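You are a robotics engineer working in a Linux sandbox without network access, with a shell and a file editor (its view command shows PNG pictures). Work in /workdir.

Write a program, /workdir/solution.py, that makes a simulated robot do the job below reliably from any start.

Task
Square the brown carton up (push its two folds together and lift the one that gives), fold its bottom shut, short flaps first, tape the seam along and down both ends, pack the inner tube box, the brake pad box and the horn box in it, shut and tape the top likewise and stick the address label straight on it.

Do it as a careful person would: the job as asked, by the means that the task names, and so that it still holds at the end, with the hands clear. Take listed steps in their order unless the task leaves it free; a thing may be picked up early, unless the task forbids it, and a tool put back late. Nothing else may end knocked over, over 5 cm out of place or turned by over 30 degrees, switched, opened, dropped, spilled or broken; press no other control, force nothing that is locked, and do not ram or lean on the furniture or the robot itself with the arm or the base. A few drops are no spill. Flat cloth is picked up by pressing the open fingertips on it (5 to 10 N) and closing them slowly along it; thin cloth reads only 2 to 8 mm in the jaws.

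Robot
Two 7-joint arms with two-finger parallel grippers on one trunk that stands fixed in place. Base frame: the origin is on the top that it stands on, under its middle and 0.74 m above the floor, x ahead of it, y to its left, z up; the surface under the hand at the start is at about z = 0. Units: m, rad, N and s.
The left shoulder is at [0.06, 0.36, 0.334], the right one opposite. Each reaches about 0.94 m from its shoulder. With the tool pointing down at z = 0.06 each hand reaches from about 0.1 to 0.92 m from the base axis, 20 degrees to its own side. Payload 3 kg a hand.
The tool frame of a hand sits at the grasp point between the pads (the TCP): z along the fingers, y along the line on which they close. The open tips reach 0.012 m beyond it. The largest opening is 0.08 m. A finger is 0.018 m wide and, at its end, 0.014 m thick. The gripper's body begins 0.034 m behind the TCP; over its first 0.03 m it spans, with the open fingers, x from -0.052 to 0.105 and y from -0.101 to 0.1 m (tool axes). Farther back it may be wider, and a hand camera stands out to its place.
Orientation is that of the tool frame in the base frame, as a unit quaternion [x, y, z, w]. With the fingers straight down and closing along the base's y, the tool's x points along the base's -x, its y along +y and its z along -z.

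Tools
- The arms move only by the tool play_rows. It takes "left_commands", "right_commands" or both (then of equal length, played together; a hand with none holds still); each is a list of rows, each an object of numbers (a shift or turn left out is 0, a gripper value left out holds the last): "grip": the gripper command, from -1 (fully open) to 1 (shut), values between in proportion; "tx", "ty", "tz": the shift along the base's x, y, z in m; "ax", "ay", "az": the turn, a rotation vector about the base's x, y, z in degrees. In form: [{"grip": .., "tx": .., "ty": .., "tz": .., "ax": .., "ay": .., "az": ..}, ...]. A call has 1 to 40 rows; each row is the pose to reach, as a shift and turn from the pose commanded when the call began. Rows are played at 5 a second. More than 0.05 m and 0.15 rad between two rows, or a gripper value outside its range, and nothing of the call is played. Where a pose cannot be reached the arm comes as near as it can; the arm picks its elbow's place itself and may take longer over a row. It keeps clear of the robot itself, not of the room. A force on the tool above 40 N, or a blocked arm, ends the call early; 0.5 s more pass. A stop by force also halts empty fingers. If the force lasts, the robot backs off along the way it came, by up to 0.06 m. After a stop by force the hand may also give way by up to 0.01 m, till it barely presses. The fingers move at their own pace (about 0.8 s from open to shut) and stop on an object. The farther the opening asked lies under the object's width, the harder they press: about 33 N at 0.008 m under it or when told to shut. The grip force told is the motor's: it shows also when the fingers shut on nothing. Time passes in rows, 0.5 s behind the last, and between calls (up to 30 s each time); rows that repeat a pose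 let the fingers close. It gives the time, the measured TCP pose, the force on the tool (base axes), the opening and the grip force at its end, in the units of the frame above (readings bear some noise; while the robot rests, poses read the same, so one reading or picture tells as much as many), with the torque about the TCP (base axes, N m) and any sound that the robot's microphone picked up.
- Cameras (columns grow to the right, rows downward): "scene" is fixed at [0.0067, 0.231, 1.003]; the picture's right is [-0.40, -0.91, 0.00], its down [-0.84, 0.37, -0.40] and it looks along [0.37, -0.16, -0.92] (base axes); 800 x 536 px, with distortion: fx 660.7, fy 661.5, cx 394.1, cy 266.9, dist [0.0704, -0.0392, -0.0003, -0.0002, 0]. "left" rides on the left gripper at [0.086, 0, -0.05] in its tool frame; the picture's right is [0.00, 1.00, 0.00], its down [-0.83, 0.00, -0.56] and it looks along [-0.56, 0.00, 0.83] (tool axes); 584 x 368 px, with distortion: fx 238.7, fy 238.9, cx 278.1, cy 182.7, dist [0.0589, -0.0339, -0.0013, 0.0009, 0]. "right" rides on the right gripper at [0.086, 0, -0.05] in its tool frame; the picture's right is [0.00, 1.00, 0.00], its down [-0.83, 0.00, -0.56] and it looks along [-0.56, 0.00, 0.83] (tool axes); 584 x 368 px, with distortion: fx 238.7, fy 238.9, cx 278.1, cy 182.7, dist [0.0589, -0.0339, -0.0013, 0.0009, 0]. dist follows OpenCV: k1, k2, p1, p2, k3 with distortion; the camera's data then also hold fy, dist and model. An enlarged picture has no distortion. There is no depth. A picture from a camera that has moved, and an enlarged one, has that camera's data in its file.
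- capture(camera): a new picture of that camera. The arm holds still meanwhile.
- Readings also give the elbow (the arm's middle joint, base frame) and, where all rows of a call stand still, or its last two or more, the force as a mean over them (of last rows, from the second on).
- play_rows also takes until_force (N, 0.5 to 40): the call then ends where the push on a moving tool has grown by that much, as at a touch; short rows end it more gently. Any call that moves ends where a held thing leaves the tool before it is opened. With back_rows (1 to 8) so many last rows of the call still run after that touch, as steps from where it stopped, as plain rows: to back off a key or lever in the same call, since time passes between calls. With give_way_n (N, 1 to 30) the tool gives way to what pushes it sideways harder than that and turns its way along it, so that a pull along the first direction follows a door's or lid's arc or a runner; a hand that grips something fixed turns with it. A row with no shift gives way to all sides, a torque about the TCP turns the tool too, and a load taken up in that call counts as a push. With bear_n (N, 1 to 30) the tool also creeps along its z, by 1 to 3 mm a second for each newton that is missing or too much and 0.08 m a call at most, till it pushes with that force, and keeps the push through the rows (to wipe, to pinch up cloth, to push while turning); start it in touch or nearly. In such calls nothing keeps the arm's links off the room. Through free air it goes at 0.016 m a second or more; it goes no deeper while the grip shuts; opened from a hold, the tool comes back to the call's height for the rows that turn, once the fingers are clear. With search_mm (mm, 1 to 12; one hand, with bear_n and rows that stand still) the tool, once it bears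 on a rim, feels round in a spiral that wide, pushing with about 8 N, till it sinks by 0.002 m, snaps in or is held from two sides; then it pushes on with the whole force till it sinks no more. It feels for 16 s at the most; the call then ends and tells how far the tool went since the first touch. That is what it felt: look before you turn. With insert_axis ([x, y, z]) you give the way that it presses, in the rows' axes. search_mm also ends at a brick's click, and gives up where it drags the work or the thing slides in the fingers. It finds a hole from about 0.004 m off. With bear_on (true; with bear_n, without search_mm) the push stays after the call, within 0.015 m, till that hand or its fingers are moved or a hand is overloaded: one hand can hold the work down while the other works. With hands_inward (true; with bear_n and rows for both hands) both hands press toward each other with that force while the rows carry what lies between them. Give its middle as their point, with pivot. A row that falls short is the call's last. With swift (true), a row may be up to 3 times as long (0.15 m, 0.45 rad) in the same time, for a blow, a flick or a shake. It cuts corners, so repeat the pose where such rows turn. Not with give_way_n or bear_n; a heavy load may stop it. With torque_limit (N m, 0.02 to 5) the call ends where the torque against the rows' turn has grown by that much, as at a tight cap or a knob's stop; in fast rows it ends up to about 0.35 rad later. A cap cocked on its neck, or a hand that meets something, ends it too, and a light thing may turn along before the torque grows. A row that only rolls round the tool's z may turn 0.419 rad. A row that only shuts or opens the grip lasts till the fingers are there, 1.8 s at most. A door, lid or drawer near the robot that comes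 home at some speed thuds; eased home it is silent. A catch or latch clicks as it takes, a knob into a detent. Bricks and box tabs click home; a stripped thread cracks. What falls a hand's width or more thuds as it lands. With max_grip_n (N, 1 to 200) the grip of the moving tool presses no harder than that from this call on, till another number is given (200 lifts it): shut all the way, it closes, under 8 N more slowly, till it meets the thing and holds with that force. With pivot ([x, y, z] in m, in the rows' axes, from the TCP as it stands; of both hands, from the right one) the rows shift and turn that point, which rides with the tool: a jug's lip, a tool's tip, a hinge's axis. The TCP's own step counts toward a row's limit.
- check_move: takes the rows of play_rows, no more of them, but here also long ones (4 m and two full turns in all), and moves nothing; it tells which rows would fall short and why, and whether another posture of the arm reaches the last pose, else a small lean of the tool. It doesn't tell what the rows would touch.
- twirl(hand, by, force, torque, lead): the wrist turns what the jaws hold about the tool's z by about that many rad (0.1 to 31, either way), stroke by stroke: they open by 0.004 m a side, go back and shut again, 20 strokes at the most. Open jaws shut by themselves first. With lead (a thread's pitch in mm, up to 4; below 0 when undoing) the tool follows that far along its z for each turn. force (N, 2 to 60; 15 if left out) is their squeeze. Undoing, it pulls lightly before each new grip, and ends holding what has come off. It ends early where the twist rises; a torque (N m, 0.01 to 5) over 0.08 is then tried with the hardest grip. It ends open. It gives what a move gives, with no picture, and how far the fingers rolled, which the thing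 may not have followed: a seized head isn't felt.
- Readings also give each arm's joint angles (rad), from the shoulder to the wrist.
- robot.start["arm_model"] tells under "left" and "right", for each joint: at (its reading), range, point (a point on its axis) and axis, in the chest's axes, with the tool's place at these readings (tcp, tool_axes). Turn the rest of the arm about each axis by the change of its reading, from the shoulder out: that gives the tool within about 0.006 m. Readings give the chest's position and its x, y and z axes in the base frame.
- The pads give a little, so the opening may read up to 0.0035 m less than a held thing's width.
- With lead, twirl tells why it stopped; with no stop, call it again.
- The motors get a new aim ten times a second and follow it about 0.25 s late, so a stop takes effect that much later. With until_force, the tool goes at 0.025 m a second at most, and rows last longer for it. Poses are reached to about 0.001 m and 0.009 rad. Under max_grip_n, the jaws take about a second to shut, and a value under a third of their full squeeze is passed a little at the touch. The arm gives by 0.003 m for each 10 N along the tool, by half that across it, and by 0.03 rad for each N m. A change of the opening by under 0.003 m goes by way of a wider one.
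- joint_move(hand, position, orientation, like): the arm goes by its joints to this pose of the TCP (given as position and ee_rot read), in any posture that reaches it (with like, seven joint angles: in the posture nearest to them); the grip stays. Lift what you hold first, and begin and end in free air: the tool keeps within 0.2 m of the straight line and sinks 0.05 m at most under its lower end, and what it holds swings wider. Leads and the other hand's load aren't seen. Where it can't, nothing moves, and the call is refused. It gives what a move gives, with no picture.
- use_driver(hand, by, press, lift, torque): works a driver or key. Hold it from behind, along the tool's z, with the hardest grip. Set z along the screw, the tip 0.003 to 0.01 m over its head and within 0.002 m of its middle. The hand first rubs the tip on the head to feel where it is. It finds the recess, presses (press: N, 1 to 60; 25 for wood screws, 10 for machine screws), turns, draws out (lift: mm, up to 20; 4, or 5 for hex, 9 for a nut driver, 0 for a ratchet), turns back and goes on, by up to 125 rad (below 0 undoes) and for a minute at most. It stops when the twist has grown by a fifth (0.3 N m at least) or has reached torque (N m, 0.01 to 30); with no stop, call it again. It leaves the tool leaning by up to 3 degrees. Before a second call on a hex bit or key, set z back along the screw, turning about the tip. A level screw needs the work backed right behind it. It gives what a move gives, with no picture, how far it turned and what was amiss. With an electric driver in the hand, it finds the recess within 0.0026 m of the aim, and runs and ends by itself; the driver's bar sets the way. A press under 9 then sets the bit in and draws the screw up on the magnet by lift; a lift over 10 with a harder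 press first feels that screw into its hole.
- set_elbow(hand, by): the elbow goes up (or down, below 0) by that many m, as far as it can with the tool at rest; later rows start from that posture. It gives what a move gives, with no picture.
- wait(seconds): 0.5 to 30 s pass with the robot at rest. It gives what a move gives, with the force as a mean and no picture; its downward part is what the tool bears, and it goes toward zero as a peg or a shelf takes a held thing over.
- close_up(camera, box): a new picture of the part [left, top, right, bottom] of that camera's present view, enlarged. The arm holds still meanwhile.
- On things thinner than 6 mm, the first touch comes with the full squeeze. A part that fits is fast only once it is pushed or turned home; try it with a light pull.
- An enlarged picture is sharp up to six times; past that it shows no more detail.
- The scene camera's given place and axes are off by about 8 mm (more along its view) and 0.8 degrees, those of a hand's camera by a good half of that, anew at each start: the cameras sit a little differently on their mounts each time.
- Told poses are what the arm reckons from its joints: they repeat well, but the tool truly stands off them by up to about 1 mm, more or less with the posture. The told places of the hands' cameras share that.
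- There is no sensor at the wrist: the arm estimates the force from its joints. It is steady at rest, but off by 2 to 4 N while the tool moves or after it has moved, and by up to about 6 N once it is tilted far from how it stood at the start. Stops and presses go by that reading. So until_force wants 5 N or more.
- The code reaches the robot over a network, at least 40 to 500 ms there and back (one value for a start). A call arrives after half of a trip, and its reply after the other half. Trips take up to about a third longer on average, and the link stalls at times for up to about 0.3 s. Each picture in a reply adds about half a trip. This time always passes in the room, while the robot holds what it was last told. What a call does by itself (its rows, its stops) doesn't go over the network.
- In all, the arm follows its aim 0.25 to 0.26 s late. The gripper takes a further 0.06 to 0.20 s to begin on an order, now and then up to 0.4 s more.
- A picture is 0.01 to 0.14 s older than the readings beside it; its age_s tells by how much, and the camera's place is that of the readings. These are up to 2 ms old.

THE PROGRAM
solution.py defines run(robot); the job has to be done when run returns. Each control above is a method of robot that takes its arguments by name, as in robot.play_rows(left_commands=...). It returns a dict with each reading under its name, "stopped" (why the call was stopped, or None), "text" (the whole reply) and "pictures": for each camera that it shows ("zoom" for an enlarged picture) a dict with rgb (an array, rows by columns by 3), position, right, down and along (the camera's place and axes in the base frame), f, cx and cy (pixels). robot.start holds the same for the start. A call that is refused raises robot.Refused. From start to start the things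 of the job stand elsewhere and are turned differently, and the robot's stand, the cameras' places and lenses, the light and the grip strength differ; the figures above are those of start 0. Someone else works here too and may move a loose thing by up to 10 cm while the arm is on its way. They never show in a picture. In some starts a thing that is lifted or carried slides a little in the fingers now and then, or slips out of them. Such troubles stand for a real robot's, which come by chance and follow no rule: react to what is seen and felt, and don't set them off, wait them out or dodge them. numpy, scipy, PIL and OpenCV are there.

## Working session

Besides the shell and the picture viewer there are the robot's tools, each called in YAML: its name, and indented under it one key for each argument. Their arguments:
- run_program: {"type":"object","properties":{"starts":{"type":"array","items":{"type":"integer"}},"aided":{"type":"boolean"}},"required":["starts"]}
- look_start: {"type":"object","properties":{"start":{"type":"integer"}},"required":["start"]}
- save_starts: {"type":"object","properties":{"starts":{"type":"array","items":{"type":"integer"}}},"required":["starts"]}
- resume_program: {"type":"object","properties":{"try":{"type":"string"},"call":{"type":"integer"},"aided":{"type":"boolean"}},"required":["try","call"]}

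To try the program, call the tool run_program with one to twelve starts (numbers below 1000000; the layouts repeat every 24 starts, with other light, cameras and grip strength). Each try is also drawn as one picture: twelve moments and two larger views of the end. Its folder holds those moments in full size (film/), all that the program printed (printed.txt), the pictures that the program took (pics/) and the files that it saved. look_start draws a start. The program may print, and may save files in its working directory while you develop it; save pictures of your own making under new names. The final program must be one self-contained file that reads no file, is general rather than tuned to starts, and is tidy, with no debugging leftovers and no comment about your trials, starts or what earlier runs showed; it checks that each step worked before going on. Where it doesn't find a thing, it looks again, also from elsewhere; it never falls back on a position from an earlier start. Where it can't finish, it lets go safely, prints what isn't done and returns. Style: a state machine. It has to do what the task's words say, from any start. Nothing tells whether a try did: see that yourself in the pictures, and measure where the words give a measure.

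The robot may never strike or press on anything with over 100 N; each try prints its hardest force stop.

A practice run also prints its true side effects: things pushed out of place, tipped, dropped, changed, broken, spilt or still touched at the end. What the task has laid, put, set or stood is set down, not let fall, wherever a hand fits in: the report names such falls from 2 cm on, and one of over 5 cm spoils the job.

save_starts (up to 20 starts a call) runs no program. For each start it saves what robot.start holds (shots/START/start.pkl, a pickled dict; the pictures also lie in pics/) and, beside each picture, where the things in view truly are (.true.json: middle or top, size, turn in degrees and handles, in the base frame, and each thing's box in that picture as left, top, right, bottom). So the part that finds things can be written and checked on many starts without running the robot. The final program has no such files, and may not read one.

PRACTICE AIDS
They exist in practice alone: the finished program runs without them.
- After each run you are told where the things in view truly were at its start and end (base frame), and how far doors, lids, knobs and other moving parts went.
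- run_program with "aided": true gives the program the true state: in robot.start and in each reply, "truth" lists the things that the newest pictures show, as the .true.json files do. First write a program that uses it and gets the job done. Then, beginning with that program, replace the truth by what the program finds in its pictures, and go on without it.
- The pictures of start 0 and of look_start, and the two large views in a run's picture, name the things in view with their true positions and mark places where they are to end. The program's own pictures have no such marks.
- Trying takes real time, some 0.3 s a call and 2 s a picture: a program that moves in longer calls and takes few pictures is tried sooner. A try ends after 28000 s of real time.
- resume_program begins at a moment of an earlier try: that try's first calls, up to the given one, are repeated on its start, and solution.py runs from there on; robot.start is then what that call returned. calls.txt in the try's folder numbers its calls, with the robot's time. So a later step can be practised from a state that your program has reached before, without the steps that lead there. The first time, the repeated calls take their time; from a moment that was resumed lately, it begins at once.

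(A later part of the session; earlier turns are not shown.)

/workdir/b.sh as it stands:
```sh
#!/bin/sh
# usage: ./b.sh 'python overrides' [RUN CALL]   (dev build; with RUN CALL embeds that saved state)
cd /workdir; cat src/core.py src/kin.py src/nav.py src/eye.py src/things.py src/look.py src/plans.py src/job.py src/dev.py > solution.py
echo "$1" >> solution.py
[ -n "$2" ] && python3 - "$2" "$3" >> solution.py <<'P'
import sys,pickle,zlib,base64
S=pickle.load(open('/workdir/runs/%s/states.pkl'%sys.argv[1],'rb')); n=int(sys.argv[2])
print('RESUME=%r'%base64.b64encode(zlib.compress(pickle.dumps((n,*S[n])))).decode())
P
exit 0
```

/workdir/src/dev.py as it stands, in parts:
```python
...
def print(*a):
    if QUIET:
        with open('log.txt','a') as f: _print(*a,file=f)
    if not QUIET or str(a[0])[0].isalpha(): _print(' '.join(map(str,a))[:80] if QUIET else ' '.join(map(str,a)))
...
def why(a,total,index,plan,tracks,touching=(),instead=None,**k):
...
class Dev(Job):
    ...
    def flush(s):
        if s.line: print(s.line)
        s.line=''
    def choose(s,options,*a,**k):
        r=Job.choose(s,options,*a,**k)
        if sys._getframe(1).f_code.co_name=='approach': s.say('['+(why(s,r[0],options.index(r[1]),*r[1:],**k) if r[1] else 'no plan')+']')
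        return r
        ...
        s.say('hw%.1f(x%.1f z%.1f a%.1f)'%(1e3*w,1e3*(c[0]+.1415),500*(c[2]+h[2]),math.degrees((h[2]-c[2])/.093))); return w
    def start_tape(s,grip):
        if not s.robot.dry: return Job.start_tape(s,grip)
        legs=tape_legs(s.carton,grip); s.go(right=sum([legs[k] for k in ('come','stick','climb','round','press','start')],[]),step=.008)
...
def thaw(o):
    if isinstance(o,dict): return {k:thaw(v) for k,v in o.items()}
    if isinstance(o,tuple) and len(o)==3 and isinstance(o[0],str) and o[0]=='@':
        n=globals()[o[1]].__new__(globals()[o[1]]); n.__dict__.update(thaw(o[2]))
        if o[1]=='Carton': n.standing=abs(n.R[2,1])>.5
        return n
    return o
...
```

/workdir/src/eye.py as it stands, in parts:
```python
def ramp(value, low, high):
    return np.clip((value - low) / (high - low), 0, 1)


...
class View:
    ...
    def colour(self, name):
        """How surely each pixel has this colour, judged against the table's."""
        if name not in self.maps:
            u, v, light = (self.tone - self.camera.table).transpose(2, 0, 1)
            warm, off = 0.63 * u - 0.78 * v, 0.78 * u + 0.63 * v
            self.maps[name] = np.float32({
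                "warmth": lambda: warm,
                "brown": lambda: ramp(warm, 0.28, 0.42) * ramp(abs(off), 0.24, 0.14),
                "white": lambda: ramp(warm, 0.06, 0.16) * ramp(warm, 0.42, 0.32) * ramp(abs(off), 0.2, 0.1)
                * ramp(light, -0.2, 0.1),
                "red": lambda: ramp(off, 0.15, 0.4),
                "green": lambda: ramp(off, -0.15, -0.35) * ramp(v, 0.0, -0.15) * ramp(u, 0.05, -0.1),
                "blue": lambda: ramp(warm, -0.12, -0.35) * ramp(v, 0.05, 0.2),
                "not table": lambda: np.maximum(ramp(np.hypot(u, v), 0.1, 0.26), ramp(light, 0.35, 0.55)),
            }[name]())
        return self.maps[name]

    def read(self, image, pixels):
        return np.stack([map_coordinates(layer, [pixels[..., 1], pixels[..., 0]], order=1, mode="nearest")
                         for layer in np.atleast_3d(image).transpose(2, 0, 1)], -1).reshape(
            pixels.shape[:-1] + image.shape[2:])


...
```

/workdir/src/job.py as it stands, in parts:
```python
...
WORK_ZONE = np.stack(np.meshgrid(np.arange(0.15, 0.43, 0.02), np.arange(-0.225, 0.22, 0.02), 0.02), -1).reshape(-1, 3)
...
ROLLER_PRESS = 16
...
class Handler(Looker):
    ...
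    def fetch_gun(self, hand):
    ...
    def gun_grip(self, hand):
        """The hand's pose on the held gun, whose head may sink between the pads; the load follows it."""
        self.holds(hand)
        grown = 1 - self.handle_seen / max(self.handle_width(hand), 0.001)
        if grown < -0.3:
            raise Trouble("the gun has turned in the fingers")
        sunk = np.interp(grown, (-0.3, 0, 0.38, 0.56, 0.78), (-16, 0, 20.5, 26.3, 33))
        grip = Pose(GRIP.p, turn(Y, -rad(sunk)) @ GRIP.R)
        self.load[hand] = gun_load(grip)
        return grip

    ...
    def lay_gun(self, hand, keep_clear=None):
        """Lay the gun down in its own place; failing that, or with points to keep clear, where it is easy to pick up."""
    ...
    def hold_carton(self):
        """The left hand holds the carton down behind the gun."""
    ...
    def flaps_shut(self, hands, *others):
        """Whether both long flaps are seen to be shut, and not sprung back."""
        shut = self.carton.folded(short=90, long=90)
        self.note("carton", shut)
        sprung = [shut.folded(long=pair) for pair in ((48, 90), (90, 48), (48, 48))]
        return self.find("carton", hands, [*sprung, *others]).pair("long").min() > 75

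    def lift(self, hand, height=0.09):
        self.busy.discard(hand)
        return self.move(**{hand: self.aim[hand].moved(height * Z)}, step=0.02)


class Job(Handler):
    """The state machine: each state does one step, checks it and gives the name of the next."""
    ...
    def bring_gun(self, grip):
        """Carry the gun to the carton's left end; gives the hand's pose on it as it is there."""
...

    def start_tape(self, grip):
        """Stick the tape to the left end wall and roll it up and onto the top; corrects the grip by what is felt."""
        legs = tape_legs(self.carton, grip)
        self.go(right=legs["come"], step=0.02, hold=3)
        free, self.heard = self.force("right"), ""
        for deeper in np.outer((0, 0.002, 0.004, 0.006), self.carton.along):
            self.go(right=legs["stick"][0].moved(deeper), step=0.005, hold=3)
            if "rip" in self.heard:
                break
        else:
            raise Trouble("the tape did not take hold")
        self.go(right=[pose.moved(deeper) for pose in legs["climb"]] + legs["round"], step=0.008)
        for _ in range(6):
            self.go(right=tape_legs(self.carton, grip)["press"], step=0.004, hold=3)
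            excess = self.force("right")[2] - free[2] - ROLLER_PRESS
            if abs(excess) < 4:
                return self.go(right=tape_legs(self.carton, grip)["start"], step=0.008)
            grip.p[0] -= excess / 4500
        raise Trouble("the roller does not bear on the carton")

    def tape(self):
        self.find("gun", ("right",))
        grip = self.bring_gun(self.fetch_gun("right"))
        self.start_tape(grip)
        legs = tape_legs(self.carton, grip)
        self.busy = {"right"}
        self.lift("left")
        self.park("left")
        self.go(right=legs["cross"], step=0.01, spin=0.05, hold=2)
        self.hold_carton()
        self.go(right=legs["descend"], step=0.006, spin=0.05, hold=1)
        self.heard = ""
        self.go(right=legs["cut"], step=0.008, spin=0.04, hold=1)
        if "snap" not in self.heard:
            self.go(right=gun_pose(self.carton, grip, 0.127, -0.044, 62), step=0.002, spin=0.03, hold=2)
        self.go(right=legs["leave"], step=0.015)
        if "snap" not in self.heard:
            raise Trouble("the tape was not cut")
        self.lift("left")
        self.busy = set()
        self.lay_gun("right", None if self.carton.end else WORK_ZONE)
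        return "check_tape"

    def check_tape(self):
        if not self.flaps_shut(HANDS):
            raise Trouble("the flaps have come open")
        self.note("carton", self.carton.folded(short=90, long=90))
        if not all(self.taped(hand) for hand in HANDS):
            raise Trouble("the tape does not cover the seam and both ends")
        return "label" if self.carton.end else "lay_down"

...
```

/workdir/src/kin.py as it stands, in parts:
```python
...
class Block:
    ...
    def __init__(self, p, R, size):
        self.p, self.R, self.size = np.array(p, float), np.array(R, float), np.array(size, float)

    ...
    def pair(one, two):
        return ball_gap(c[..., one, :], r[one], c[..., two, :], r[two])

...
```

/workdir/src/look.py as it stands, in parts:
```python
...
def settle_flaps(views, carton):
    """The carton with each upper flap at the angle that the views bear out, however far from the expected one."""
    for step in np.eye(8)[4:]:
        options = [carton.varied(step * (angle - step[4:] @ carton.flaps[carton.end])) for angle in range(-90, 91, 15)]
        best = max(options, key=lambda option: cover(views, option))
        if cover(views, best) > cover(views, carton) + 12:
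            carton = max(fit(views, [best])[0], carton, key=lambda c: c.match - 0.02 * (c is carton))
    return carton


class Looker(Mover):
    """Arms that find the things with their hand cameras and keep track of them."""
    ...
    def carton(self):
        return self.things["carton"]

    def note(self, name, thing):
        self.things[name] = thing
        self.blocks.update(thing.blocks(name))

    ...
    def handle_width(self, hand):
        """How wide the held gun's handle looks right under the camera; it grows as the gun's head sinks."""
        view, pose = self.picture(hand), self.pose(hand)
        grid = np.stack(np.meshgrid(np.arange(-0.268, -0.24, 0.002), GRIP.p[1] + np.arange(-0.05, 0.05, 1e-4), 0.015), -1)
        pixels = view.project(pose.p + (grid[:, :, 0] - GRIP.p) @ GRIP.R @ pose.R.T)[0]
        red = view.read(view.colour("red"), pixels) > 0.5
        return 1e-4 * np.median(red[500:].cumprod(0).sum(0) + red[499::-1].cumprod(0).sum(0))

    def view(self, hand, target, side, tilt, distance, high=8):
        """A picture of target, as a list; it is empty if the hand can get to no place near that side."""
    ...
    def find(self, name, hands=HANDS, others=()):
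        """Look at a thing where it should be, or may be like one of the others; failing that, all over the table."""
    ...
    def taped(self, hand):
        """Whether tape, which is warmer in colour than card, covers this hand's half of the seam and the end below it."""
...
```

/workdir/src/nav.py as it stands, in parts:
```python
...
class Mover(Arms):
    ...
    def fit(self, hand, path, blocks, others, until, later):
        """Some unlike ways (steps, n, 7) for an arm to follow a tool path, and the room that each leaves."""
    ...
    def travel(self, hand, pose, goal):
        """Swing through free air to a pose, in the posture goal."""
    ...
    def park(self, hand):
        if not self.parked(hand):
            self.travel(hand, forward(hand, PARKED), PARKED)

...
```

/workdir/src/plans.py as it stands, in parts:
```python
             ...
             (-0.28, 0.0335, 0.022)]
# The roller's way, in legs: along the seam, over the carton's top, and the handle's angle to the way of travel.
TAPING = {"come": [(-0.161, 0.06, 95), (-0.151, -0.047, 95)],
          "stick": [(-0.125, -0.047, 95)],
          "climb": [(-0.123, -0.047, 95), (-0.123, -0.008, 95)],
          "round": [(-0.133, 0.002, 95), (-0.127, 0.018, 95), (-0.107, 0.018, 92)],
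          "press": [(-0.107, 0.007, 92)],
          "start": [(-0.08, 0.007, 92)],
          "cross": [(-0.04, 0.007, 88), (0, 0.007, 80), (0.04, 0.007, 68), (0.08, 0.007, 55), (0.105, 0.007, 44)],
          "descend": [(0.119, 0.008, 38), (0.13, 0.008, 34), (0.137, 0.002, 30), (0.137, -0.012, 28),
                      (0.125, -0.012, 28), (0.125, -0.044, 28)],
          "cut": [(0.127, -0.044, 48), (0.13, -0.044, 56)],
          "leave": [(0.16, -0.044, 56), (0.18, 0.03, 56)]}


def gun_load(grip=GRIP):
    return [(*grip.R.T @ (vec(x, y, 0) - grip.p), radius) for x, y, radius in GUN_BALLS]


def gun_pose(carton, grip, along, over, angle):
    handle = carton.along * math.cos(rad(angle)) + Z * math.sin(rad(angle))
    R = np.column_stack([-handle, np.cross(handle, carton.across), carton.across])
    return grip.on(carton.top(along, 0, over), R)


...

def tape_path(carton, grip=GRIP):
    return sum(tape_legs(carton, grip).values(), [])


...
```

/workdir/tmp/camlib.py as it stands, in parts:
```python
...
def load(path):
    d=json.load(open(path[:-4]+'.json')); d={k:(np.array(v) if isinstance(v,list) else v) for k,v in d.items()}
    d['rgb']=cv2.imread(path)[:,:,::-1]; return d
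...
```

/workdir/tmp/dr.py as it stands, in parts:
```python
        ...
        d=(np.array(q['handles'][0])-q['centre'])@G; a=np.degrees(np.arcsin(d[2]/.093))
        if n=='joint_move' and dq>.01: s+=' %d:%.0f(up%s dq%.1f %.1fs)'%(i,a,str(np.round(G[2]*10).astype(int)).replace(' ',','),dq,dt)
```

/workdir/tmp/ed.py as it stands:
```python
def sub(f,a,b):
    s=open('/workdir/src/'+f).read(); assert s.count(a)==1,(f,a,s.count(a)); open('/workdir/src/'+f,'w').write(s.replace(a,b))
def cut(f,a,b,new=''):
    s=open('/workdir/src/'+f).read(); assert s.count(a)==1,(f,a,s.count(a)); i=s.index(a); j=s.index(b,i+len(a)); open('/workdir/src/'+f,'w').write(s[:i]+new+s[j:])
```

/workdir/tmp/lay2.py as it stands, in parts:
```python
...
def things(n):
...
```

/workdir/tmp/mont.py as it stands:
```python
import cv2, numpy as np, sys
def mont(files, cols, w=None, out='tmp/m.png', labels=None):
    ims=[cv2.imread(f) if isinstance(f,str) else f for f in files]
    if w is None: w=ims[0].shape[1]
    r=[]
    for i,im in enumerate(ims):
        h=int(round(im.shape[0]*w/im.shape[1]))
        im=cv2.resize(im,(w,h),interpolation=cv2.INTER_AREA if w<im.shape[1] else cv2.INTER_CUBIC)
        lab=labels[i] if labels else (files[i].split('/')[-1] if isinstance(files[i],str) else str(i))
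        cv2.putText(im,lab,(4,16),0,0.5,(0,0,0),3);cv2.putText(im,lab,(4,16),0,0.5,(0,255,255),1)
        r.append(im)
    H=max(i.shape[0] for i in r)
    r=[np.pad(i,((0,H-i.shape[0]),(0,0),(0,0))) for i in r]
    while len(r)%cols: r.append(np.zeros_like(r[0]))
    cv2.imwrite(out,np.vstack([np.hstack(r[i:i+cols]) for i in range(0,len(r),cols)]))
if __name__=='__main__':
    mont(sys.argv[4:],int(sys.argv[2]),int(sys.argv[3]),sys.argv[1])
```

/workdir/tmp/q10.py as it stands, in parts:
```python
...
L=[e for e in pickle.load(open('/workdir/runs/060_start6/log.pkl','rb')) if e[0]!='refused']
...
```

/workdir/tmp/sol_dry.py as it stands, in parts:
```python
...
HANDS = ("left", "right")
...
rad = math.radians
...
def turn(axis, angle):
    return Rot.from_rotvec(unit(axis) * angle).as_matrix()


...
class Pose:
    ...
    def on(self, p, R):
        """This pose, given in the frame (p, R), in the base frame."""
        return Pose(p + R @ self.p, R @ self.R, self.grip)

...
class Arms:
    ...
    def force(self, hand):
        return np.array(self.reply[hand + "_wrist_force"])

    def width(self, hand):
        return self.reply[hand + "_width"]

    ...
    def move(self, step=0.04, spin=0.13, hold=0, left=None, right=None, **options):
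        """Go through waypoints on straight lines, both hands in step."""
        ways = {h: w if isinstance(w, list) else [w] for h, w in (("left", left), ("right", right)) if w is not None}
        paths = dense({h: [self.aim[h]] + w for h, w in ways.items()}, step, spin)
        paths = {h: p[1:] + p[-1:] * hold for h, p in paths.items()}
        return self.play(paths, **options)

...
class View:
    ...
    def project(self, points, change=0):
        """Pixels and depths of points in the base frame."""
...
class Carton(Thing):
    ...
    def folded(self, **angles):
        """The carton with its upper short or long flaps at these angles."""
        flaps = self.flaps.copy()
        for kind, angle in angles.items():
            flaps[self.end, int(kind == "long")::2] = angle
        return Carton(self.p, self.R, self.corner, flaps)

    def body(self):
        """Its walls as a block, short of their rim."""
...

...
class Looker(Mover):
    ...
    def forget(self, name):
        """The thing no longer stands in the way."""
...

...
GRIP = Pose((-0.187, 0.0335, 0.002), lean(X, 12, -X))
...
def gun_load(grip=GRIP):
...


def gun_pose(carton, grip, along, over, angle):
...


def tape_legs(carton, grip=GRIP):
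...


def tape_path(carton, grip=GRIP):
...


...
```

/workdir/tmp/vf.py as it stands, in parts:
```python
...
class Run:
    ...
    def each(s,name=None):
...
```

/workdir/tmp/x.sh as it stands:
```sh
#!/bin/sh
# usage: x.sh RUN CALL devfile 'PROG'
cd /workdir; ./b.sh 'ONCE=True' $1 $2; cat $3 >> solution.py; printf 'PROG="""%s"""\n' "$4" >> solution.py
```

View /workdir/tmp/m.png

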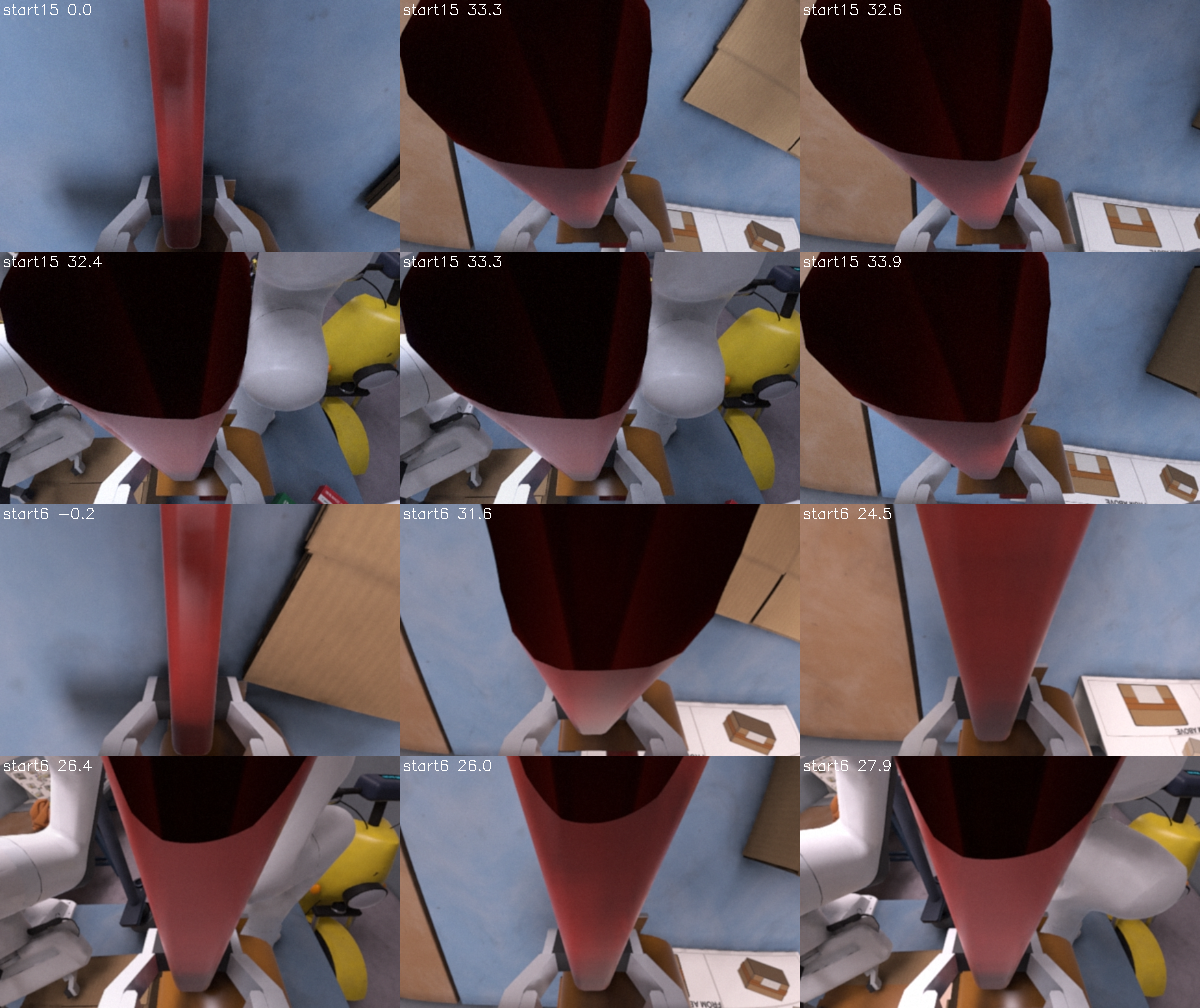

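```bash
cd /workdir/tmp; cat > p70.py <<'P'
from ed import *
sub('look.py','''        red = view.read(view.colour("red"), pixels) > 0.5
        return 1e-4 * np.median(red[500:].cumprod(0).sum(0) + red[499::-1].cumprod(0).sum(0))''','''        red, dark = (view.read(view.colour(name), pixels) > 0.5 for name in ("red", "dark"))
        handle = red | dark & dark[500]
        return 1e-4 * np.median(handle[500:].cumprod(0).sum(0) + handle[499::-1].cumprod(0).sum(0))''')
sub('eye.py','''                "green": lambda''','''                "dark": lambda: ramp(light, -1.6, -2.2),
                "green": lambda''')
sub('job.py','(-0.3, 0, 0.38, 0.56, 0.78), (-16, 0, 20.5, 26.3, 33)','(-0.3, 0, 0.38, 0.56, 0.76), (-16, 0, 20.5, 26.3, 33)')
sub('look.py','''key=lambda c: c.match - 0.02 * (c is carton))
    return carton
''','''key=lambda c: c.match - 0.02 * (c is carton))
    return carton.folded(short=90, long=90) if carton.pair("long").min() > 75 else carton
''')
sub('job.py','''        self.note("carton", self.carton.folded(short=90, long=90))
        if not all(self.taped''','''        if not all(self.taped''')
P
python3 p70.py; cat > q15.py <<'P'
from vf import *
for name in sys.argv[1:]:
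    r=Run(name); L=[e for e in pickle.load(open(glob.glob('/workdir/runs/%s'%name)[0]+'/log.pkl','rb')) if e[0]!='refused']
    caps=[i for i,e in enumerate(L) if e[0]=='capture']; w0=None; s=name
    for k,i in enumerate(caps):
        e=L[i-1][2]
        if L[i][1]['camera']!='right' or not .018<e['right_width']<.026: continue
        T={t['name']:t for t in L[i][2].get('truth',[])}
        if 'red tape gun' not in T: continue
        pose=Pose(e['right_position'],Rot.from_quat(e['right_ee_rot']).as_matrix()); G=pose.R@GRIP.R.T; q=T['red tape gun']
        a=np.degrees(np.arcsin(((np.array(q['handles'][0])-q['centre'])@G)[2]/.093)); v=r.view(k)
        class J: picture=lambda s,h:v; pose=lambda s,h:pose
        w=Looker.handle_width(J(),'right')
        if pose.p[2]<.05: w0=w
        elif w0: s+=' %.0f/%.0f'%(a,np.interp(1-w0/w,(-0.3, 0, 0.38, 0.56, 0.76), (-16, 0, 20.5, 26.3, 33)))
    print(s)
P
python3 q15.py 061_start15 061_start6 061_start5 061_start8 061_start13 061_start18
cat > ../dev/t2.py <<'P'

def _tape(self):
    self.find("gun", ("right",))
    grip = self.bring_gun(self.fetch_gun("right")); c=self.carton
    self.go(right=tape_legs(c,grip)["come"], step=0.02, hold=3); free=self.force('right'); self.flush()
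    def go(*W,**k):
        self.heard=''; self.move(right=[gun_pose(c,grip,w[0]/1e3,w[1]/1e3,w[2]) for w in W],**k); q=self.pose('right')
        r=(q.p+q.R@(-grip.R.T@grip.p)-c.top())*1e3
        print(W[-1],'%.1f %.1f'%(r@c.along,r[2]),(self.force('right')-free)[1:].round(),'M%.2f w%.1f'%(self.reply['right_moment'][0],1e3*self.width('right')),self.heard)
    def top():
        for _ in range(6):
            self.go(right=tape_legs(c, grip)["press"], step=0.004, hold=3)
            excess = self.force("right")[2] - free[2] - ROLLER_PRESS
            if abs(excess) < 4: break
            grip.p[0] -= excess / 4500
        legs = tape_legs(c, grip); self.go(right=legs["start"], step=0.008)
        self.busy = {"right"}; self.lift("left"); self.park("left")
        self.go(right=legs["cross"], step=0.01, spin=0.05, hold=2); self.hold_carton(); print('top',self.heard)
    def end():
        self.heard=''; self.go(right=tape_legs(c, grip)["leave"], step=0.015); print('leave',self.heard)
        self.lift("left"); self.busy = set(); self.lay_gun("right", None if self.carton.end else WORK_ZONE)
        self.flaps_shut(HANDS); print('taped',[self.taped(h) for h in HANDS])
    exec(PROG,{**globals(),**locals()})
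    return 'done'
Dev.tape=_tape
P
cd ..; tmp/x.sh 061_start6 253 dev/t2.py '
go((-125,-47,95),step=.005,hold=3)
for d in (-123,-121,-119,-117):
    if "rip" in self.heard: break
    go((d,-47,95),step=.005,hold=3)
go((d,-40,95),(d+6,-8,95),step=.008)
go((-133,2,95),(-127,18,95),(-107,18,92),step=.008)
top()
go((119,8,38),(130,8,34),(137,2,30),(137,-12,28),step=.006,spin=.05)
go((125,-10,28),step=.006,hold=1)
go((121,-10,28),step=.006,hold=1)
go((115,-38,28),step=.006,hold=1)
go((127,-44,48),(130,-44,56),step=.008,spin=.04,hold=1)
end()
'
```

```text
061_start15 33/32 33/32 32/32 33/32 34/32 34/32 34/32 33/32 33/32 33/32 33/32 32/32 33/32 33/32 32/32
061_start6 32/32 25/25 26/27 26/27 28/29 23/25 24/26 22/23 31/31 31/32
061_start5 1/0 0/0 1/1 -0/0 1/0 1/0 1/1 1/0 2/1
061_start8 -0/0 0/0 3/3 -1/-16 3/-16 -0/0 1/0 -8/-16 -14/-16 0/-16 -10/-16 0/0 1/1
061_start13 -0/1 0/-0 0/0 -0/0 1/-1
061_start18 1/1 0/0 1/0 1/0 1/1 0/1/workdir/tmp/q15.py:15: RuntimeWarning: divide by zero encountered in scalar divide
  elif w0: s+=' %.0f/%.0f'%(a,np.interp(1-w0/w,(-0.3, 0, 0.38, 0.56, 0.76), (-16, 0, 20.5, 26.3, 33)))
```

resume_program:
  try: "061_start6"
  call: 253
  aided: true

```text
start 6: the program ran to its end; ended at 722 s after 77 calls; force stops 0; side effects: none; picture: runs/062_start6/film.png
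truly, at the start (base frame, m): brown carton middle [0.251, 0.003, 0.002], turned -105.0 degrees; inner tube box middle [0.26, 0.239, 0.025], turned 161.0 degrees; brown carton inside top [0.208, 0.015, 0.084], turned -105.0 degrees; brake pad box middle [0.363, 0.412, 0.015], turned -118.0 degrees; horn box middle [0.228, 0.341, 0.023], turned -3.0 degrees; address label middle [0.378, 0.245, 0.075], turned -90.0 degrees; carton leaflet middle [0.636, -0.12, 0.133], turned -90.0 degrees; label feeder middle [0.404, 0.245, 0.038], turned -90.0 degrees; brown carton left top flap middle [0.345, 0.014, 0.008], turned to 0.0 degrees (shut 90.0, open 0.0); brown carton front top flap middle [0.34, -0.02, 0.002], turned to 0.0 degrees (shut 90.0, open 0.0); brown carton left wall middle [0.261, 0.037, 0.008], turned to 2.0 degrees (shut 90.0, open 0.0)
truly, at the end (base frame, m): brown carton middle [0.185, 0.002, 0.132], turned -88.0 degrees; inner tube box middle [0.57, 0.249, 0.025], turned 0.0 degrees; brown carton inside top [0.266, 0.006, 0.176], turned -88.0 degrees; brake pad box middle [0.363, 0.412, 0.015], turned -118.0 degrees; horn box middle [0.494, 0.4, 0.023], turned 0.0 degrees; address label middle [0.378, 0.245, 0.075], turned -90.0 degrees; brown carton right bottom flap middle [0.271, -0.073, 0.178], turned to 90.0 degrees (shut 90.0, open 0.0); brown carton left bottom flap middle [0.262, 0.079, 0.178], turned to 90.0 degrees (shut 90.0, open 0.0); brown carton left wall middle [0.262, 0.119, 0.132], turned to 87.7 degrees (shut 90.0, open 0.0); brown carton right wall middle [0.272, -0.114, 0.132], turned to 87.7 degrees (shut 90.0, open 0.0); brown carton back bottom flap middle [0.308, 0.001, 0.182], turned to 90.2 degrees (shut 90.0, open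 0.0); brown carton front bottom flap middle [0.225, 0.004, 0.182], turned to 90.3 degrees (shut 90.0, open 0.0); brown carton back wall middle [0.348, 0.003, 0.132], turned to 92.3 degrees (shut 90.0, open 0.0); brown carton left top flap middle [0.262, 0.119, 0.044], turned to 0.0 degrees (shut 90.0, open 0.0); brown carton right top flap middle [0.271, -0.114, 0.044], turned to -0.0 degrees (shut 90.0, open 0.0); label feeder middle [0.404, 0.245, 0.038], turned -90.0 degrees
truly, parts that move: brown carton left top flap turns from 90 (shut) to 0 (open) degrees: 0 at the start, 0 to 0 on the way, 0 at the end; brown carton front top flap turns from 90 (shut) to 0 (open) degrees: 0 at the start, -0.2 to 1.4 on the way, 0.2 at the end; brown carton left wall turns from 90 (shut) to 0 (open) degrees: 2 at the start, 2 to 134 on the way, 87.7 at the end; brown carton right top flap turns from 90 (shut) to 0 (open) degrees: -0 at the start, -0 to -0 on the way, -0 at the end; brown carton back top flap turns from 90 (shut) to 0 (open) degrees: 0 at the start, 0 to 2.1 on the way, 1.4 at the end; brown carton right wall turns from 90 (shut) to 0 (open) degrees: 2 at the start, 2 to 134 on the way, 87.7 at the end; brown carton back wall turns from 90 (shut) to 0 (open) degrees: 178 at the start, 46 to 178 on the way, 92.3 at the end; brown carton back bottom flap turns from 90 (shut) to 0 (open) degrees: 0 at the start, -103.3 to 90.3 on the way, 90.2 at the end
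253 tape: gun err(-1.7,-0.9,-0) m0.87 [#0 15 |r joints 55@3/9 at gun roll 5] r-gun w22.1 hw20.9(x1.7 z0.4 a-0.1) hw43.2(x-2.9 z-0.1 a22.8) [#0 25] hw48.3(x-3.0 z0.0 a24.6)
(-125, -47, 95) -129.5 -47.0 [ 5. -0.] M0.40 w22.1 
(-123, -47, 95) -128.3 -47.4 [ 5. -0.] M0.31 w22.1 
(-121, -47, 95) -126.0 -47.6 [6. 1.] M0.42 w22.4 rip
(-113, -8, 95) -118.2 -8.8 [ 4. -1.] M0.42 w23.1 rip
(-107, 18, 92) -105.1 19.0 [-1.  0.] M-0.14 w22.1 
top ripriprip, rip, rip, rip, rip
(137, -12, 28) 137.8 -12.2 [0. 2.] M-0.47 w22.1 
(125, -10, 28) 127.7 -11.7 [-3. -1.] M-1.00 w22.8 
(121, -10, 28) 124.2 -11.7 [-4.  0.] M-0.95 w23.4 
(115, -38, 28) 118.4 -40.1 [-3.  1.] M-1.05 w24.1 rip
(130, -44, 56) 129.8 -43.7 [-2. -0.] M-0.22 w23.8 
leave snap
taped [True, True]
 [#1 25] put[ 32. -35.] (267,3,2 a88 m0.00) err(0.4,0.9,0.9,-0.1 a0) fl[90 90 90 90]/[90 90 90 90]
```

```bash
cd /workdir; python3 - <<'P'
import pickle,glob
for d in sorted(glob.glob('runs/06[01]_*')):
    L=pickle.load(open(d+'/log.pkl','rb'))
    g=[r['right_grip_force'] for n,k,r in L if 'right_width' in r and .02<r['right_width']<.024 and r['right_grip_force']>10]
    print(d[5:],round(sorted(g)[len(g)//2],1) if g else None,end='; ')
P
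f=$(ls runs/062_start6/pics/*.png | grep -v scene | tail -2); python3 tmp/mont.py tmp/m.png 2 584 $f
```

```text
060_start0 33.0; 060_start1 41.9; 060_start12 32.0; 060_start2 27.0; 060_start21 44.9; 060_start4 40.0; 060_start5 26.0; 060_start6 23.1; 061_start10 28.1; 061_start11 27.1; 061_start13 32.0; 061_start14 37.1; 061_start15 21.0; 061_start17 27.0; 061_start18 26.0; 061_start5 26.1; 061_start6 23.0; 061_start7 43.0; 061_start8 43.0; 061_start9 37.1; 
```

View /workdir/tmp/m.png

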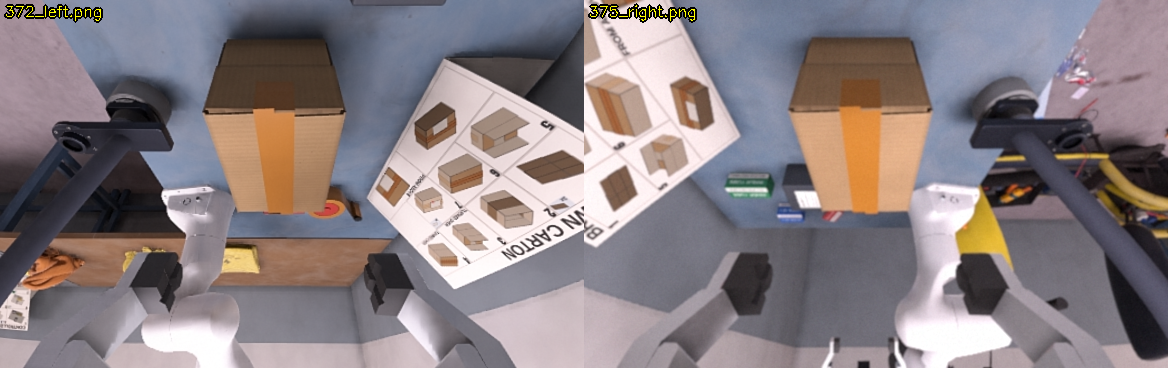

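```bash
cd /workdir/tmp; cat > p71.py <<'P'
from ed import *
cut('plans.py',"# The roller's way, in legs","def gun_load",'''# The roller's way, in legs: along the seam, over the carton's top, and the handle's angle to the way of travel.
# On the walls it goes on ever deeper, by the share given last, as far as weak jaws give way.
TAPING = {"come": [(-0.161, 0.06, 95), (-0.151, -0.047, 95)],
          "stick": [(-0.125, -0.047, 95)],
          "climb": [(-0.123, -0.042, 95), (-0.123, -0.008, 95, 0.7)],
          "round": [(-0.133, 0.002, 95), (-0.127, 0.018, 95), (-0.107, 0.018, 92)],
          "press": [(-0.107, 0.007, 92)],
          "start": [(-0.08, 0.007, 92)],
          "cross": [(-0.04, 0.007, 88), (0, 0.007, 80), (0.04, 0.007, 68), (0.08, 0.007, 55), (0.105, 0.007, 44)],
          "descend": [(0.119, 0.008, 38), (0.13, 0.008, 34), (0.137, 0.002, 30), (0.137, -0.012, 28),
                      (0.125, -0.012, 28, 0.4), (0.125, -0.044, 28, 1)],
          "cut": [(0.127, -0.044, 48, 0.6), (0.13, -0.044, 56, 0.5)],
          "cut again": [(0.127, -0.044, 62, 0.6)],
          "leave": [(0.16, -0.044, 56), (0.18, 0.03, 56)]}


''')
cut('plans.py',"def gun_pose(","def tape_path",'''def gun_pose(carton, grip, give, along, over, angle, share=0):
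    handle = carton.along * math.cos(rad(angle)) + Z * math.sin(rad(angle))
    R = np.column_stack([-handle, np.cross(handle, carton.across), carton.across])
    deeper = -np.sign(along) * carton.along + 0.7 * math.cos(rad(angle)) * Z
    return grip.on(carton.top(along, 0, over) + share * give * deeper, R)


def tape_legs(carton, grip=GRIP, give=0.0):
    return {leg: [gun_pose(carton, grip, give, *stage) for stage in stages] for leg, stages in TAPING.items()}


''')
sub('job.py','''    def start_tape(self, grip):''','''    def start_tape(self, grip, give):''')
sub('job.py','''        legs = tape_legs(self.carton, grip)
        self.go(right=legs["come"]''','''        legs = tape_legs(self.carton, grip, give)
        self.go(right=legs["come"]''')
sub('job.py','(0, 0.002, 0.004, 0.006), self.carton.along','(0, 0.002, 0.004, 0.007, 0.011), self.carton.along')
sub('job.py','''        self.start_tape(grip)
        legs = tape_legs(self.carton, grip)
''','''        give = np.interp(self.reply["right_grip_force"], (21, 28, 40), (0.011, 0.007, 0.001))
        self.start_tape(grip, give)
        legs = tape_legs(self.carton, grip, give)
''')
sub('job.py','right=gun_pose(self.carton, grip, 0.127, -0.044, 62), step','right=legs["cut again"], step')
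sub('dev.py','def start_tape(s,grip):\n        if not s.robot.dry: return Job.start_tape(s,grip)','def start_tape(s,grip,give):\n        if not s.robot.dry: return Job.start_tape(s,grip,give)')
P
python3 p71.py; cd ..; ./b.sh 'STOP="lay_down";LOUD=("tape",);ONCE=True' 061_start15 215
```

```text
(no output)
```

resume_program:
  try: "061_start15"
  call: 215
  aided: true

```text
start 15: the program ran to its end; ended at 608 s after 78 calls; force stops 0; side effects: none; picture: runs/063_start15/film.png
truly, at the start (base frame, m): brown carton middle [0.258, 0.088, 0.002], turned -107.0 degrees; inner tube box middle [0.245, 0.332, 0.025], turned -42.0 degrees; brown carton inside top [0.215, 0.101, 0.084], turned -107.0 degrees; brake pad box middle [0.288, 0.524, 0.015], turned 43.0 degrees; horn box middle [0.398, 0.324, 0.023], turned -157.0 degrees; address label middle [0.508, 0.294, 0.075], turned -98.0 degrees; carton leaflet middle [0.624, -0.065, 0.133], turned -93.0 degrees; label feeder middle [0.533, 0.29, 0.038], turned -98.0 degrees; brown carton left top flap middle [0.352, 0.095, 0.008], turned to 0.0 degrees (shut 90.0, open 0.0); brown carton front top flap middle [0.345, 0.061, 0.002], turned to 0.0 degrees (shut 90.0, open 0.0); brown carton left wall middle [0.268, 0.121, 0.008], turned to 2.0 degrees (shut 90.0, open 0.0); brown carton back top flap middle [0.297, -0.092, 0.011], turned to 0.0 degrees (shut 90.0, open 0.0)
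truly, at the end (base frame, m): brown carton middle [0.185, 0.005, 0.132], turned -88.0 degrees; inner tube box middle [0.32, 0.426, 0.025], turned 45.0 degrees; brown carton inside top [0.267, 0.008, 0.176], turned -88.0 degrees; brake pad box middle [0.288, 0.524, 0.015], turned 43.0 degrees; address label middle [0.508, 0.294, 0.075], turned -98.0 degrees; brown carton left bottom flap middle [0.263, 0.081, 0.178], turned to 89.9 degrees (shut 90.0, open 0.0); brown carton front bottom flap middle [0.226, 0.006, 0.182], turned to 90.2 degrees (shut 90.0, open 0.0); brown carton back bottom flap middle [0.308, 0.003, 0.182], turned to 90.2 degrees (shut 90.0, open 0.0); brown carton left wall middle [0.263, 0.122, 0.132], turned to 87.9 degrees (shut 90.0, open 0.0); brown carton right bottom flap middle [0.271, -0.071, 0.178], turned to 89.9 degrees (shut 90.0, open 0.0); brown carton back wall middle [0.349, 0.005, 0.132], turned to 92.1 degrees (shut 90.0, open 0.0); brown carton left top flap middle [0.263, 0.122, 0.044], turned to 0.0 degrees (shut 90.0, open 0.0); brown carton right wall middle [0.272, -0.112, 0.132], turned to 87.9 degrees (shut 90.0, open 0.0); brown carton front top flap middle [0.186, 0.005, 0.04], turned to 0.7 degrees (shut 90.0, open 0.0); brown carton back top flap middle [0.348, 0.005, 0.04], turned to 2.0 degrees (shut 90.0, open 0.0); red tape gun middle [0.364, -0.357, 0.029], turned 8.0 degrees
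truly, parts that move: brown carton left top flap turns from 90 (shut) to 0 (open) degrees: 0 at the start, 0 to 0 on the way, 0 at the end; brown carton front top flap turns from 90 (shut) to 0 (open) degrees: 0 at the start, -0.1 to 2.7 on the way, 0.7 at the end; brown carton left wall turns from 90 (shut) to 0 (open) degrees: 2 at the start, 2 to 134.1 on the way, 87.9 at the end; brown carton back top flap turns from 90 (shut) to 0 (open) degrees: 0 at the start, 0 to 2.5 on the way, 2 at the end; brown carton back wall turns from 90 (shut) to 0 (open) degrees: 178 at the start, 45.9 to 178 on the way, 92.1 at the end; brown carton back bottom flap turns from 90 (shut) to 0 (open) degrees: 0 at the start, -102.3 to 90.3 on the way, 90.2 at the end; brown carton front bottom flap turns from 90 (shut) to 0 (open) degrees: 0 at the start, -103 to 90.3 on the way, 90.2 at the end; brown carton left bottom flap turns from 90 (shut) to 0 (open) degrees: 0 at the start, 0 to 123.9 on the way, 89.9 at the end
215 tape: gun err(-2.9,0.7,-0) m0.88 [#0 15 |r joints 19@3/9 at gun roll 5] 
    r[-0 0 0] c[267 5 131] 2 a88 [nan 90 90 90]  r-gun w22.0 hw20.7(x3.0 z0.1 a0.1) 
    r[-1 0 -4] c[267 5 131] 2 a88 [nan 90 90 90]  
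    r[-1 1 -6] c[267 5 131] 2 a88 [nan 90 90 90]  hw78.1(x-5.7 z-1.0 a30.7) [#0 25] hw78.0(x-5.9 z-1.2 a31.7) 
    r[ 1 0 -4] c[267 5 131] 2 a88 [90 90 90 90]  
    r[-0 3 -5] c[267 5 131] 2 a88 [90 90 90 90]  
    r[-1 2 -4] c[267 5 131] 2 a88 [90 90 90 90]  
    r[-1 2 -4] c[267 5 131] 2 a88 [90 90 90 90]  
    r[-2 4 -5] c[267 5 131] 2 a88 [90 90 90 90] rip 
    r[ 0 1 -6] c[267 5 131] 2 a88 [90 90 90 90]  
    r[ 1 3 17] c[267 5 131] 2 a88 [90 90 90 90] snap, rip 
    r[ 1 3 14] c[267 5 131] 2 a88 [90 90 90 90]  
    r[ 0 4 10] c[267 5 131] 2 a88 [90 90 90 90] rip 
    r[ 0 1 -3] c[267 5 131] 2 a88 [90 90 90 90] rip, rip, rip, rip [#1 25] 
    l[-1 -1 1] c[267 5 131] 2 a88 [90 90 90 90]  
    r[-0 -3 -6] c[267 5 131] 2 a88 [90 90 90 90]  
    r[-1 -0 -7] c[267 5 131] 2 a88 [90 90 90 90]  
    r[-1 -8 1] c[267 5 131] 2 a88 [90 90 90 90] snap 
    r[-0 0 -8] c[267 5 131] 2 a88 [90 90 90 90]  
    r[ 0 -0 -2] c[267 5 132] 2 a88 [90 90 nan 90]  put[ 31. -38.] 
    r[0 0 1] c[267 5 132] 2 a88 [90 90 nan 90] 
272 check_tape: (267,6,2 a88 m0.00) err(-0.3,0.7,0.8,0.0 a0) fl[90 90 90 90]/[90 90 90 90]
check_tape: the tape does not cover the seam and both ends
CRASH RuntimeError('no recovery')
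```

```bash
cd /workdir/tmp; cat > q16.py <<'P'
from vf import *
from PIL import Image
r=Run(sys.argv[1]); tiles=[]
for st,n,g,o,views,T in r.each('gun'):
    g=fit(views,[g])[0]
    for v in views:
        for z in (0.0,0.025):
            xs=np.arange(-.22,.03,.00042)[None,:]; ys=np.arange(.12,-.03,-.00042)[:,None]
            P=g.p+(xs+0*ys)[...,None]*g.R[:,0]+(ys+0*xs)[...,None]*g.R[:,1]+z*Z
            im=np.uint8(np.clip(v.read(np.float32(v.rgb),v.project(P)[0])*1.5,0,255)).copy()
            for x in np.arange(-.2,.03,.02):
                for y in np.arange(-.02,.12,.02): cv2.circle(im,(int((x+.22)/.00042),int((.12-y)/.00042)),3 if abs(x)+abs(y)<1e-6 else 1,(255,255,0),-1)
            tiles.append(im)
        print((v.p-g.p)@g.R*1e3)
    break
Image.fromarray(np.vstack([np.hstack(tiles[i:i+2]) for i in range(0,len(tiles),2)])).save('m.png')
P
python3 q16.py 063_start15
```

```text
[-127.  -69.  270.]
[-44.  89. 269.]
```

View /workdir/tmp/m.png

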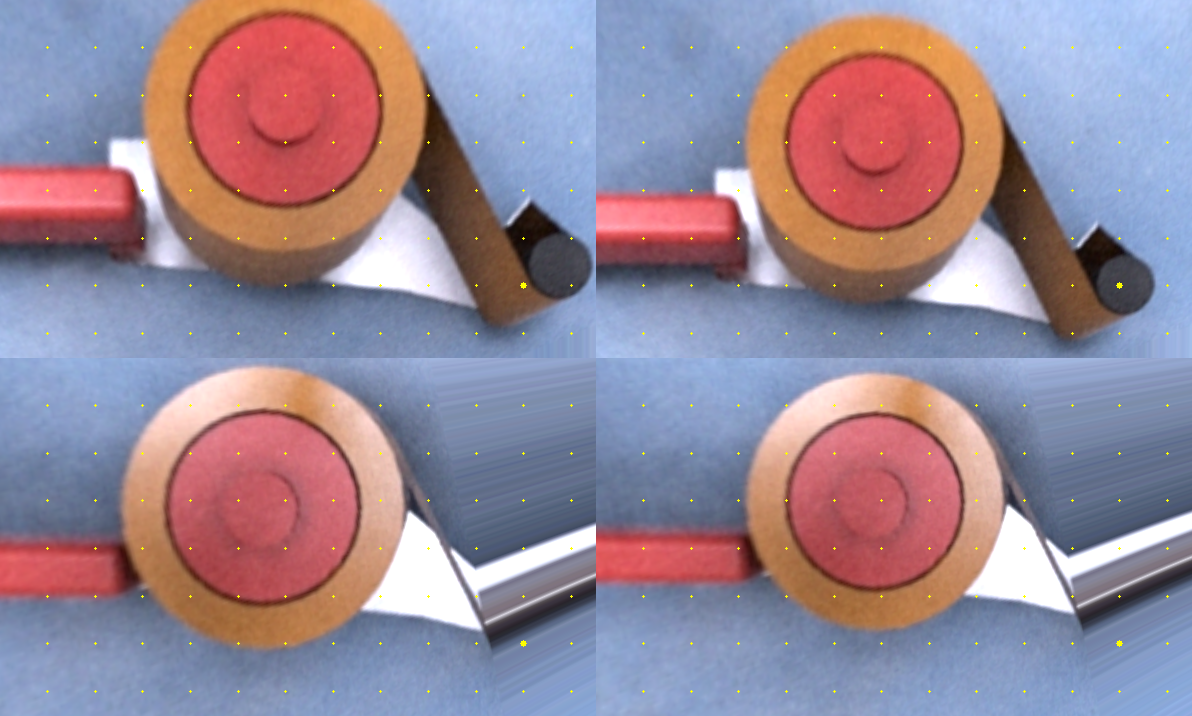

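```bash
cd /workdir/tmp; cat > q17.py <<'P'
from vf import *
def load(run,call):
    S_=pickle.load(open('/workdir/runs/%s/states.pkl'%run,'rb'))
    L=[e for e in pickle.load(open('/workdir/runs/%s/log.pkl'%run,'rb')) if e[0]!='refused']
    i=call
    while 'left_position' not in L[i][2]: i-=1
    class R_: start=L[i][2]
    a=Dev.__new__(Dev); Job.__init__(a,R_); a.__dict__.update(thaw(S_[call][1])); return a
if __name__=='__main__':
  T0=copy.deepcopy(TAPING)
  for run,call in (('061_start6',253),('061_start11',259),('061_start15',215)):
    a=load(run,call); a.forget('gun'); print(run,a.carton.p*1e3,a.things['leaflet'].p*1e3)
    for gx,a0,a1 in ((-.187,95,28),(-.175,95,28),(-.175,78,28),(-.175,78,18),(-.175,78,10),(-.175,72,4)):
        GRIP.p[0]=gx
        for k in T0: TAPING[k]=[tuple(s[:2])+({95:a0,28:a1,30:a1+3,34:(34+a1)/2+3}.get(s[2],s[2]),)+tuple(s[3:]) for s in T0[k]]
        out=[]
        for sunk in (0,.55):
            c=a.carton; g=Pose(GRIP.p,turn(Y,-sunk)@GRIP.R); a.load['right']=gun_load(g); ops=[{'right':tape_path(c,g)}]; k=dict(shared=10,instead={'carton':c.body()})
            r=Job.choose(a,ops,enough=.04,**k); out.append('%.0f '%(1e3*r[0])+(why(a,0,0,*r[1:],**k)[4:] if r[1] else ''))
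        print(gx,a0,a1,out)
P
python3 q17.py; sed -n 1,400p ../src/kin.py | grep -n "def clearances" -A42
```

```text
061_start6 [266.   3. 132.] [ 636. -122.    0.]
-0.187 95 28 ['38  |r joints 39@28/39', '38  |r self 46@27/39']
-0.175 95 28 ['38  |r self 52@24/38', '38  |r self 46@26/38']
-0.175 78 28 ['28  |r self 54@25/39', '22  |r joints 40@3/39']
-0.175 78 18 ['28  |r self 52@25/43', '22  |r self 32@30/43']
-0.175 78 10 ['28  |r joints 40@30/44', '22  |r self 26@30/44']
-0.175 72 4 ['14  |r joints 36@33/47', '4  |r self 25@33/47']
061_start11 [269.   5. 132.] [584.  28.   0.]
-0.187 95 28 ['21  |r leaflet 21@28/39', '40  |r self 51@27/39']
-0.175 95 28 ['16  |r leaflet 16@27/38', '40  |r self 51@26/38']
-0.175 78 28 ['16  |r leaflet 16@28/39', '15  |r joints 42@3/39']
-0.175 78 18 ['12  |r leaflet 12@31/43', '15  |r self 32@30/43']
-0.175 78 10 ['10  |r leaflet 10@31/44', '15  |r self 26@30/44']
-0.175 72 4 ['3  |r leaflet 7@35/47', '-6  |r self 25@33/47']
061_start15 [267.   6. 132.] [622. -65.   0.]
-0.187 95 28 ['31  |r joints 43@28/39', '31  |r self 50@27/39']
-0.175 95 28 ['31  |r joints 35@27/38', '31  |r self 50@26/38']
-0.175 78 28 ['29  |r self 58@25/39', '24  |r joints 42@3/39']
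-0.175 78 18 ['29  |r self 57@26/43', '24  |r self 32@30/43']
-0.175 78 10 ['29  |r joints 43@30/44', '24  |r self 26@30/44']
-0.175 72 4 ['15  |r joints 39@33/47', '5  |r self 25@33/47']
189:def clearances(hand, q, blocks, others=None, load=(), free=False):
190-    """How much room (m) postures q (..., 7) leave, by kind; a joint's distance to its stop counts at 0.2 m/rad."""
191-    c, r, k = balls(hand, q, load)
192-
193-    def pair(one, two):
194-        return ball_gap(c[..., one, :], r[one], c[..., two, :], r[two])
195-
196-    moving, arm = k > 0, (k > 0) & (k < 6)
197-    room = {"joints": 0.2 * np.minimum(q - JOINT_LO, JOINT_HI - q).min(-1),
198-            "self": np.minimum(np.minimum(pair(k >= 4, k <= 0), pair(k >= 6, (k == 2) | (k == 3))) - 0.01,
199-                               pair(k >= 6, k == 4) + 0.015),
200-            "pole": ball_gap(c[..., moving, :], r[moving], POLE[:, :3], POLE[:, 3]),
201-            "behind": np.linalg.norm(links(q)[3][0][..., :2] - BEHIND[:2], axis=-1) - BEHIND[2],
202-            "table": (c[..., arm, 2] - r[arm]).min(-1) - 0.02,
203-            "wall": (0.74 - c[..., 0] - r).min(-1)}
204-    coarse = moving if free else arm
205-    for name, block in blocks.items():
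206-        room[name] = (block.distance(c[..., coarse, :]) - r[coarse]).min(-1)
207-    if others is not None:
208-        room["other arm"] = ball_gap(c[..., moving, :], r[moving], *others) - 0.01
209-    return room
210-
211-
212-def least(room):
213-    return np.min(list(room.values()), 0)
214-
215-
216-def stride(a, b, step=0.04, spin=0.13):
217-    """How many steps lie between two poses."""
218-    return max(np.linalg.norm(a.p - b.p) / step, np.linalg.norm(rotvec(b.R @ a.R.T)) / spin)
219-
220-
221-def dense(plan, step=0.04, spin=0.13):
222-    """Tool paths cut into short steps, the same number for both hands."""
223-    out = {h: [ways[0]] for h, ways in plan.items()}
224-    for i in range(1, max(map(len, plan.values()))):
225-        legs = {h: (out[h][-1], ways[min(i, len(ways) - 1)]) for h, ways in plan.items()}
226-        n = max(1, math.ceil(max(stride(a, b, step, spin) for a, b in legs.values()) - 1e-6))
227-        for h, (a, b) in legs.items():
228-            out[h] += [a.toward(b, (k + 1) / n) for k in range(n)]
229-    return out
230-
231-
```

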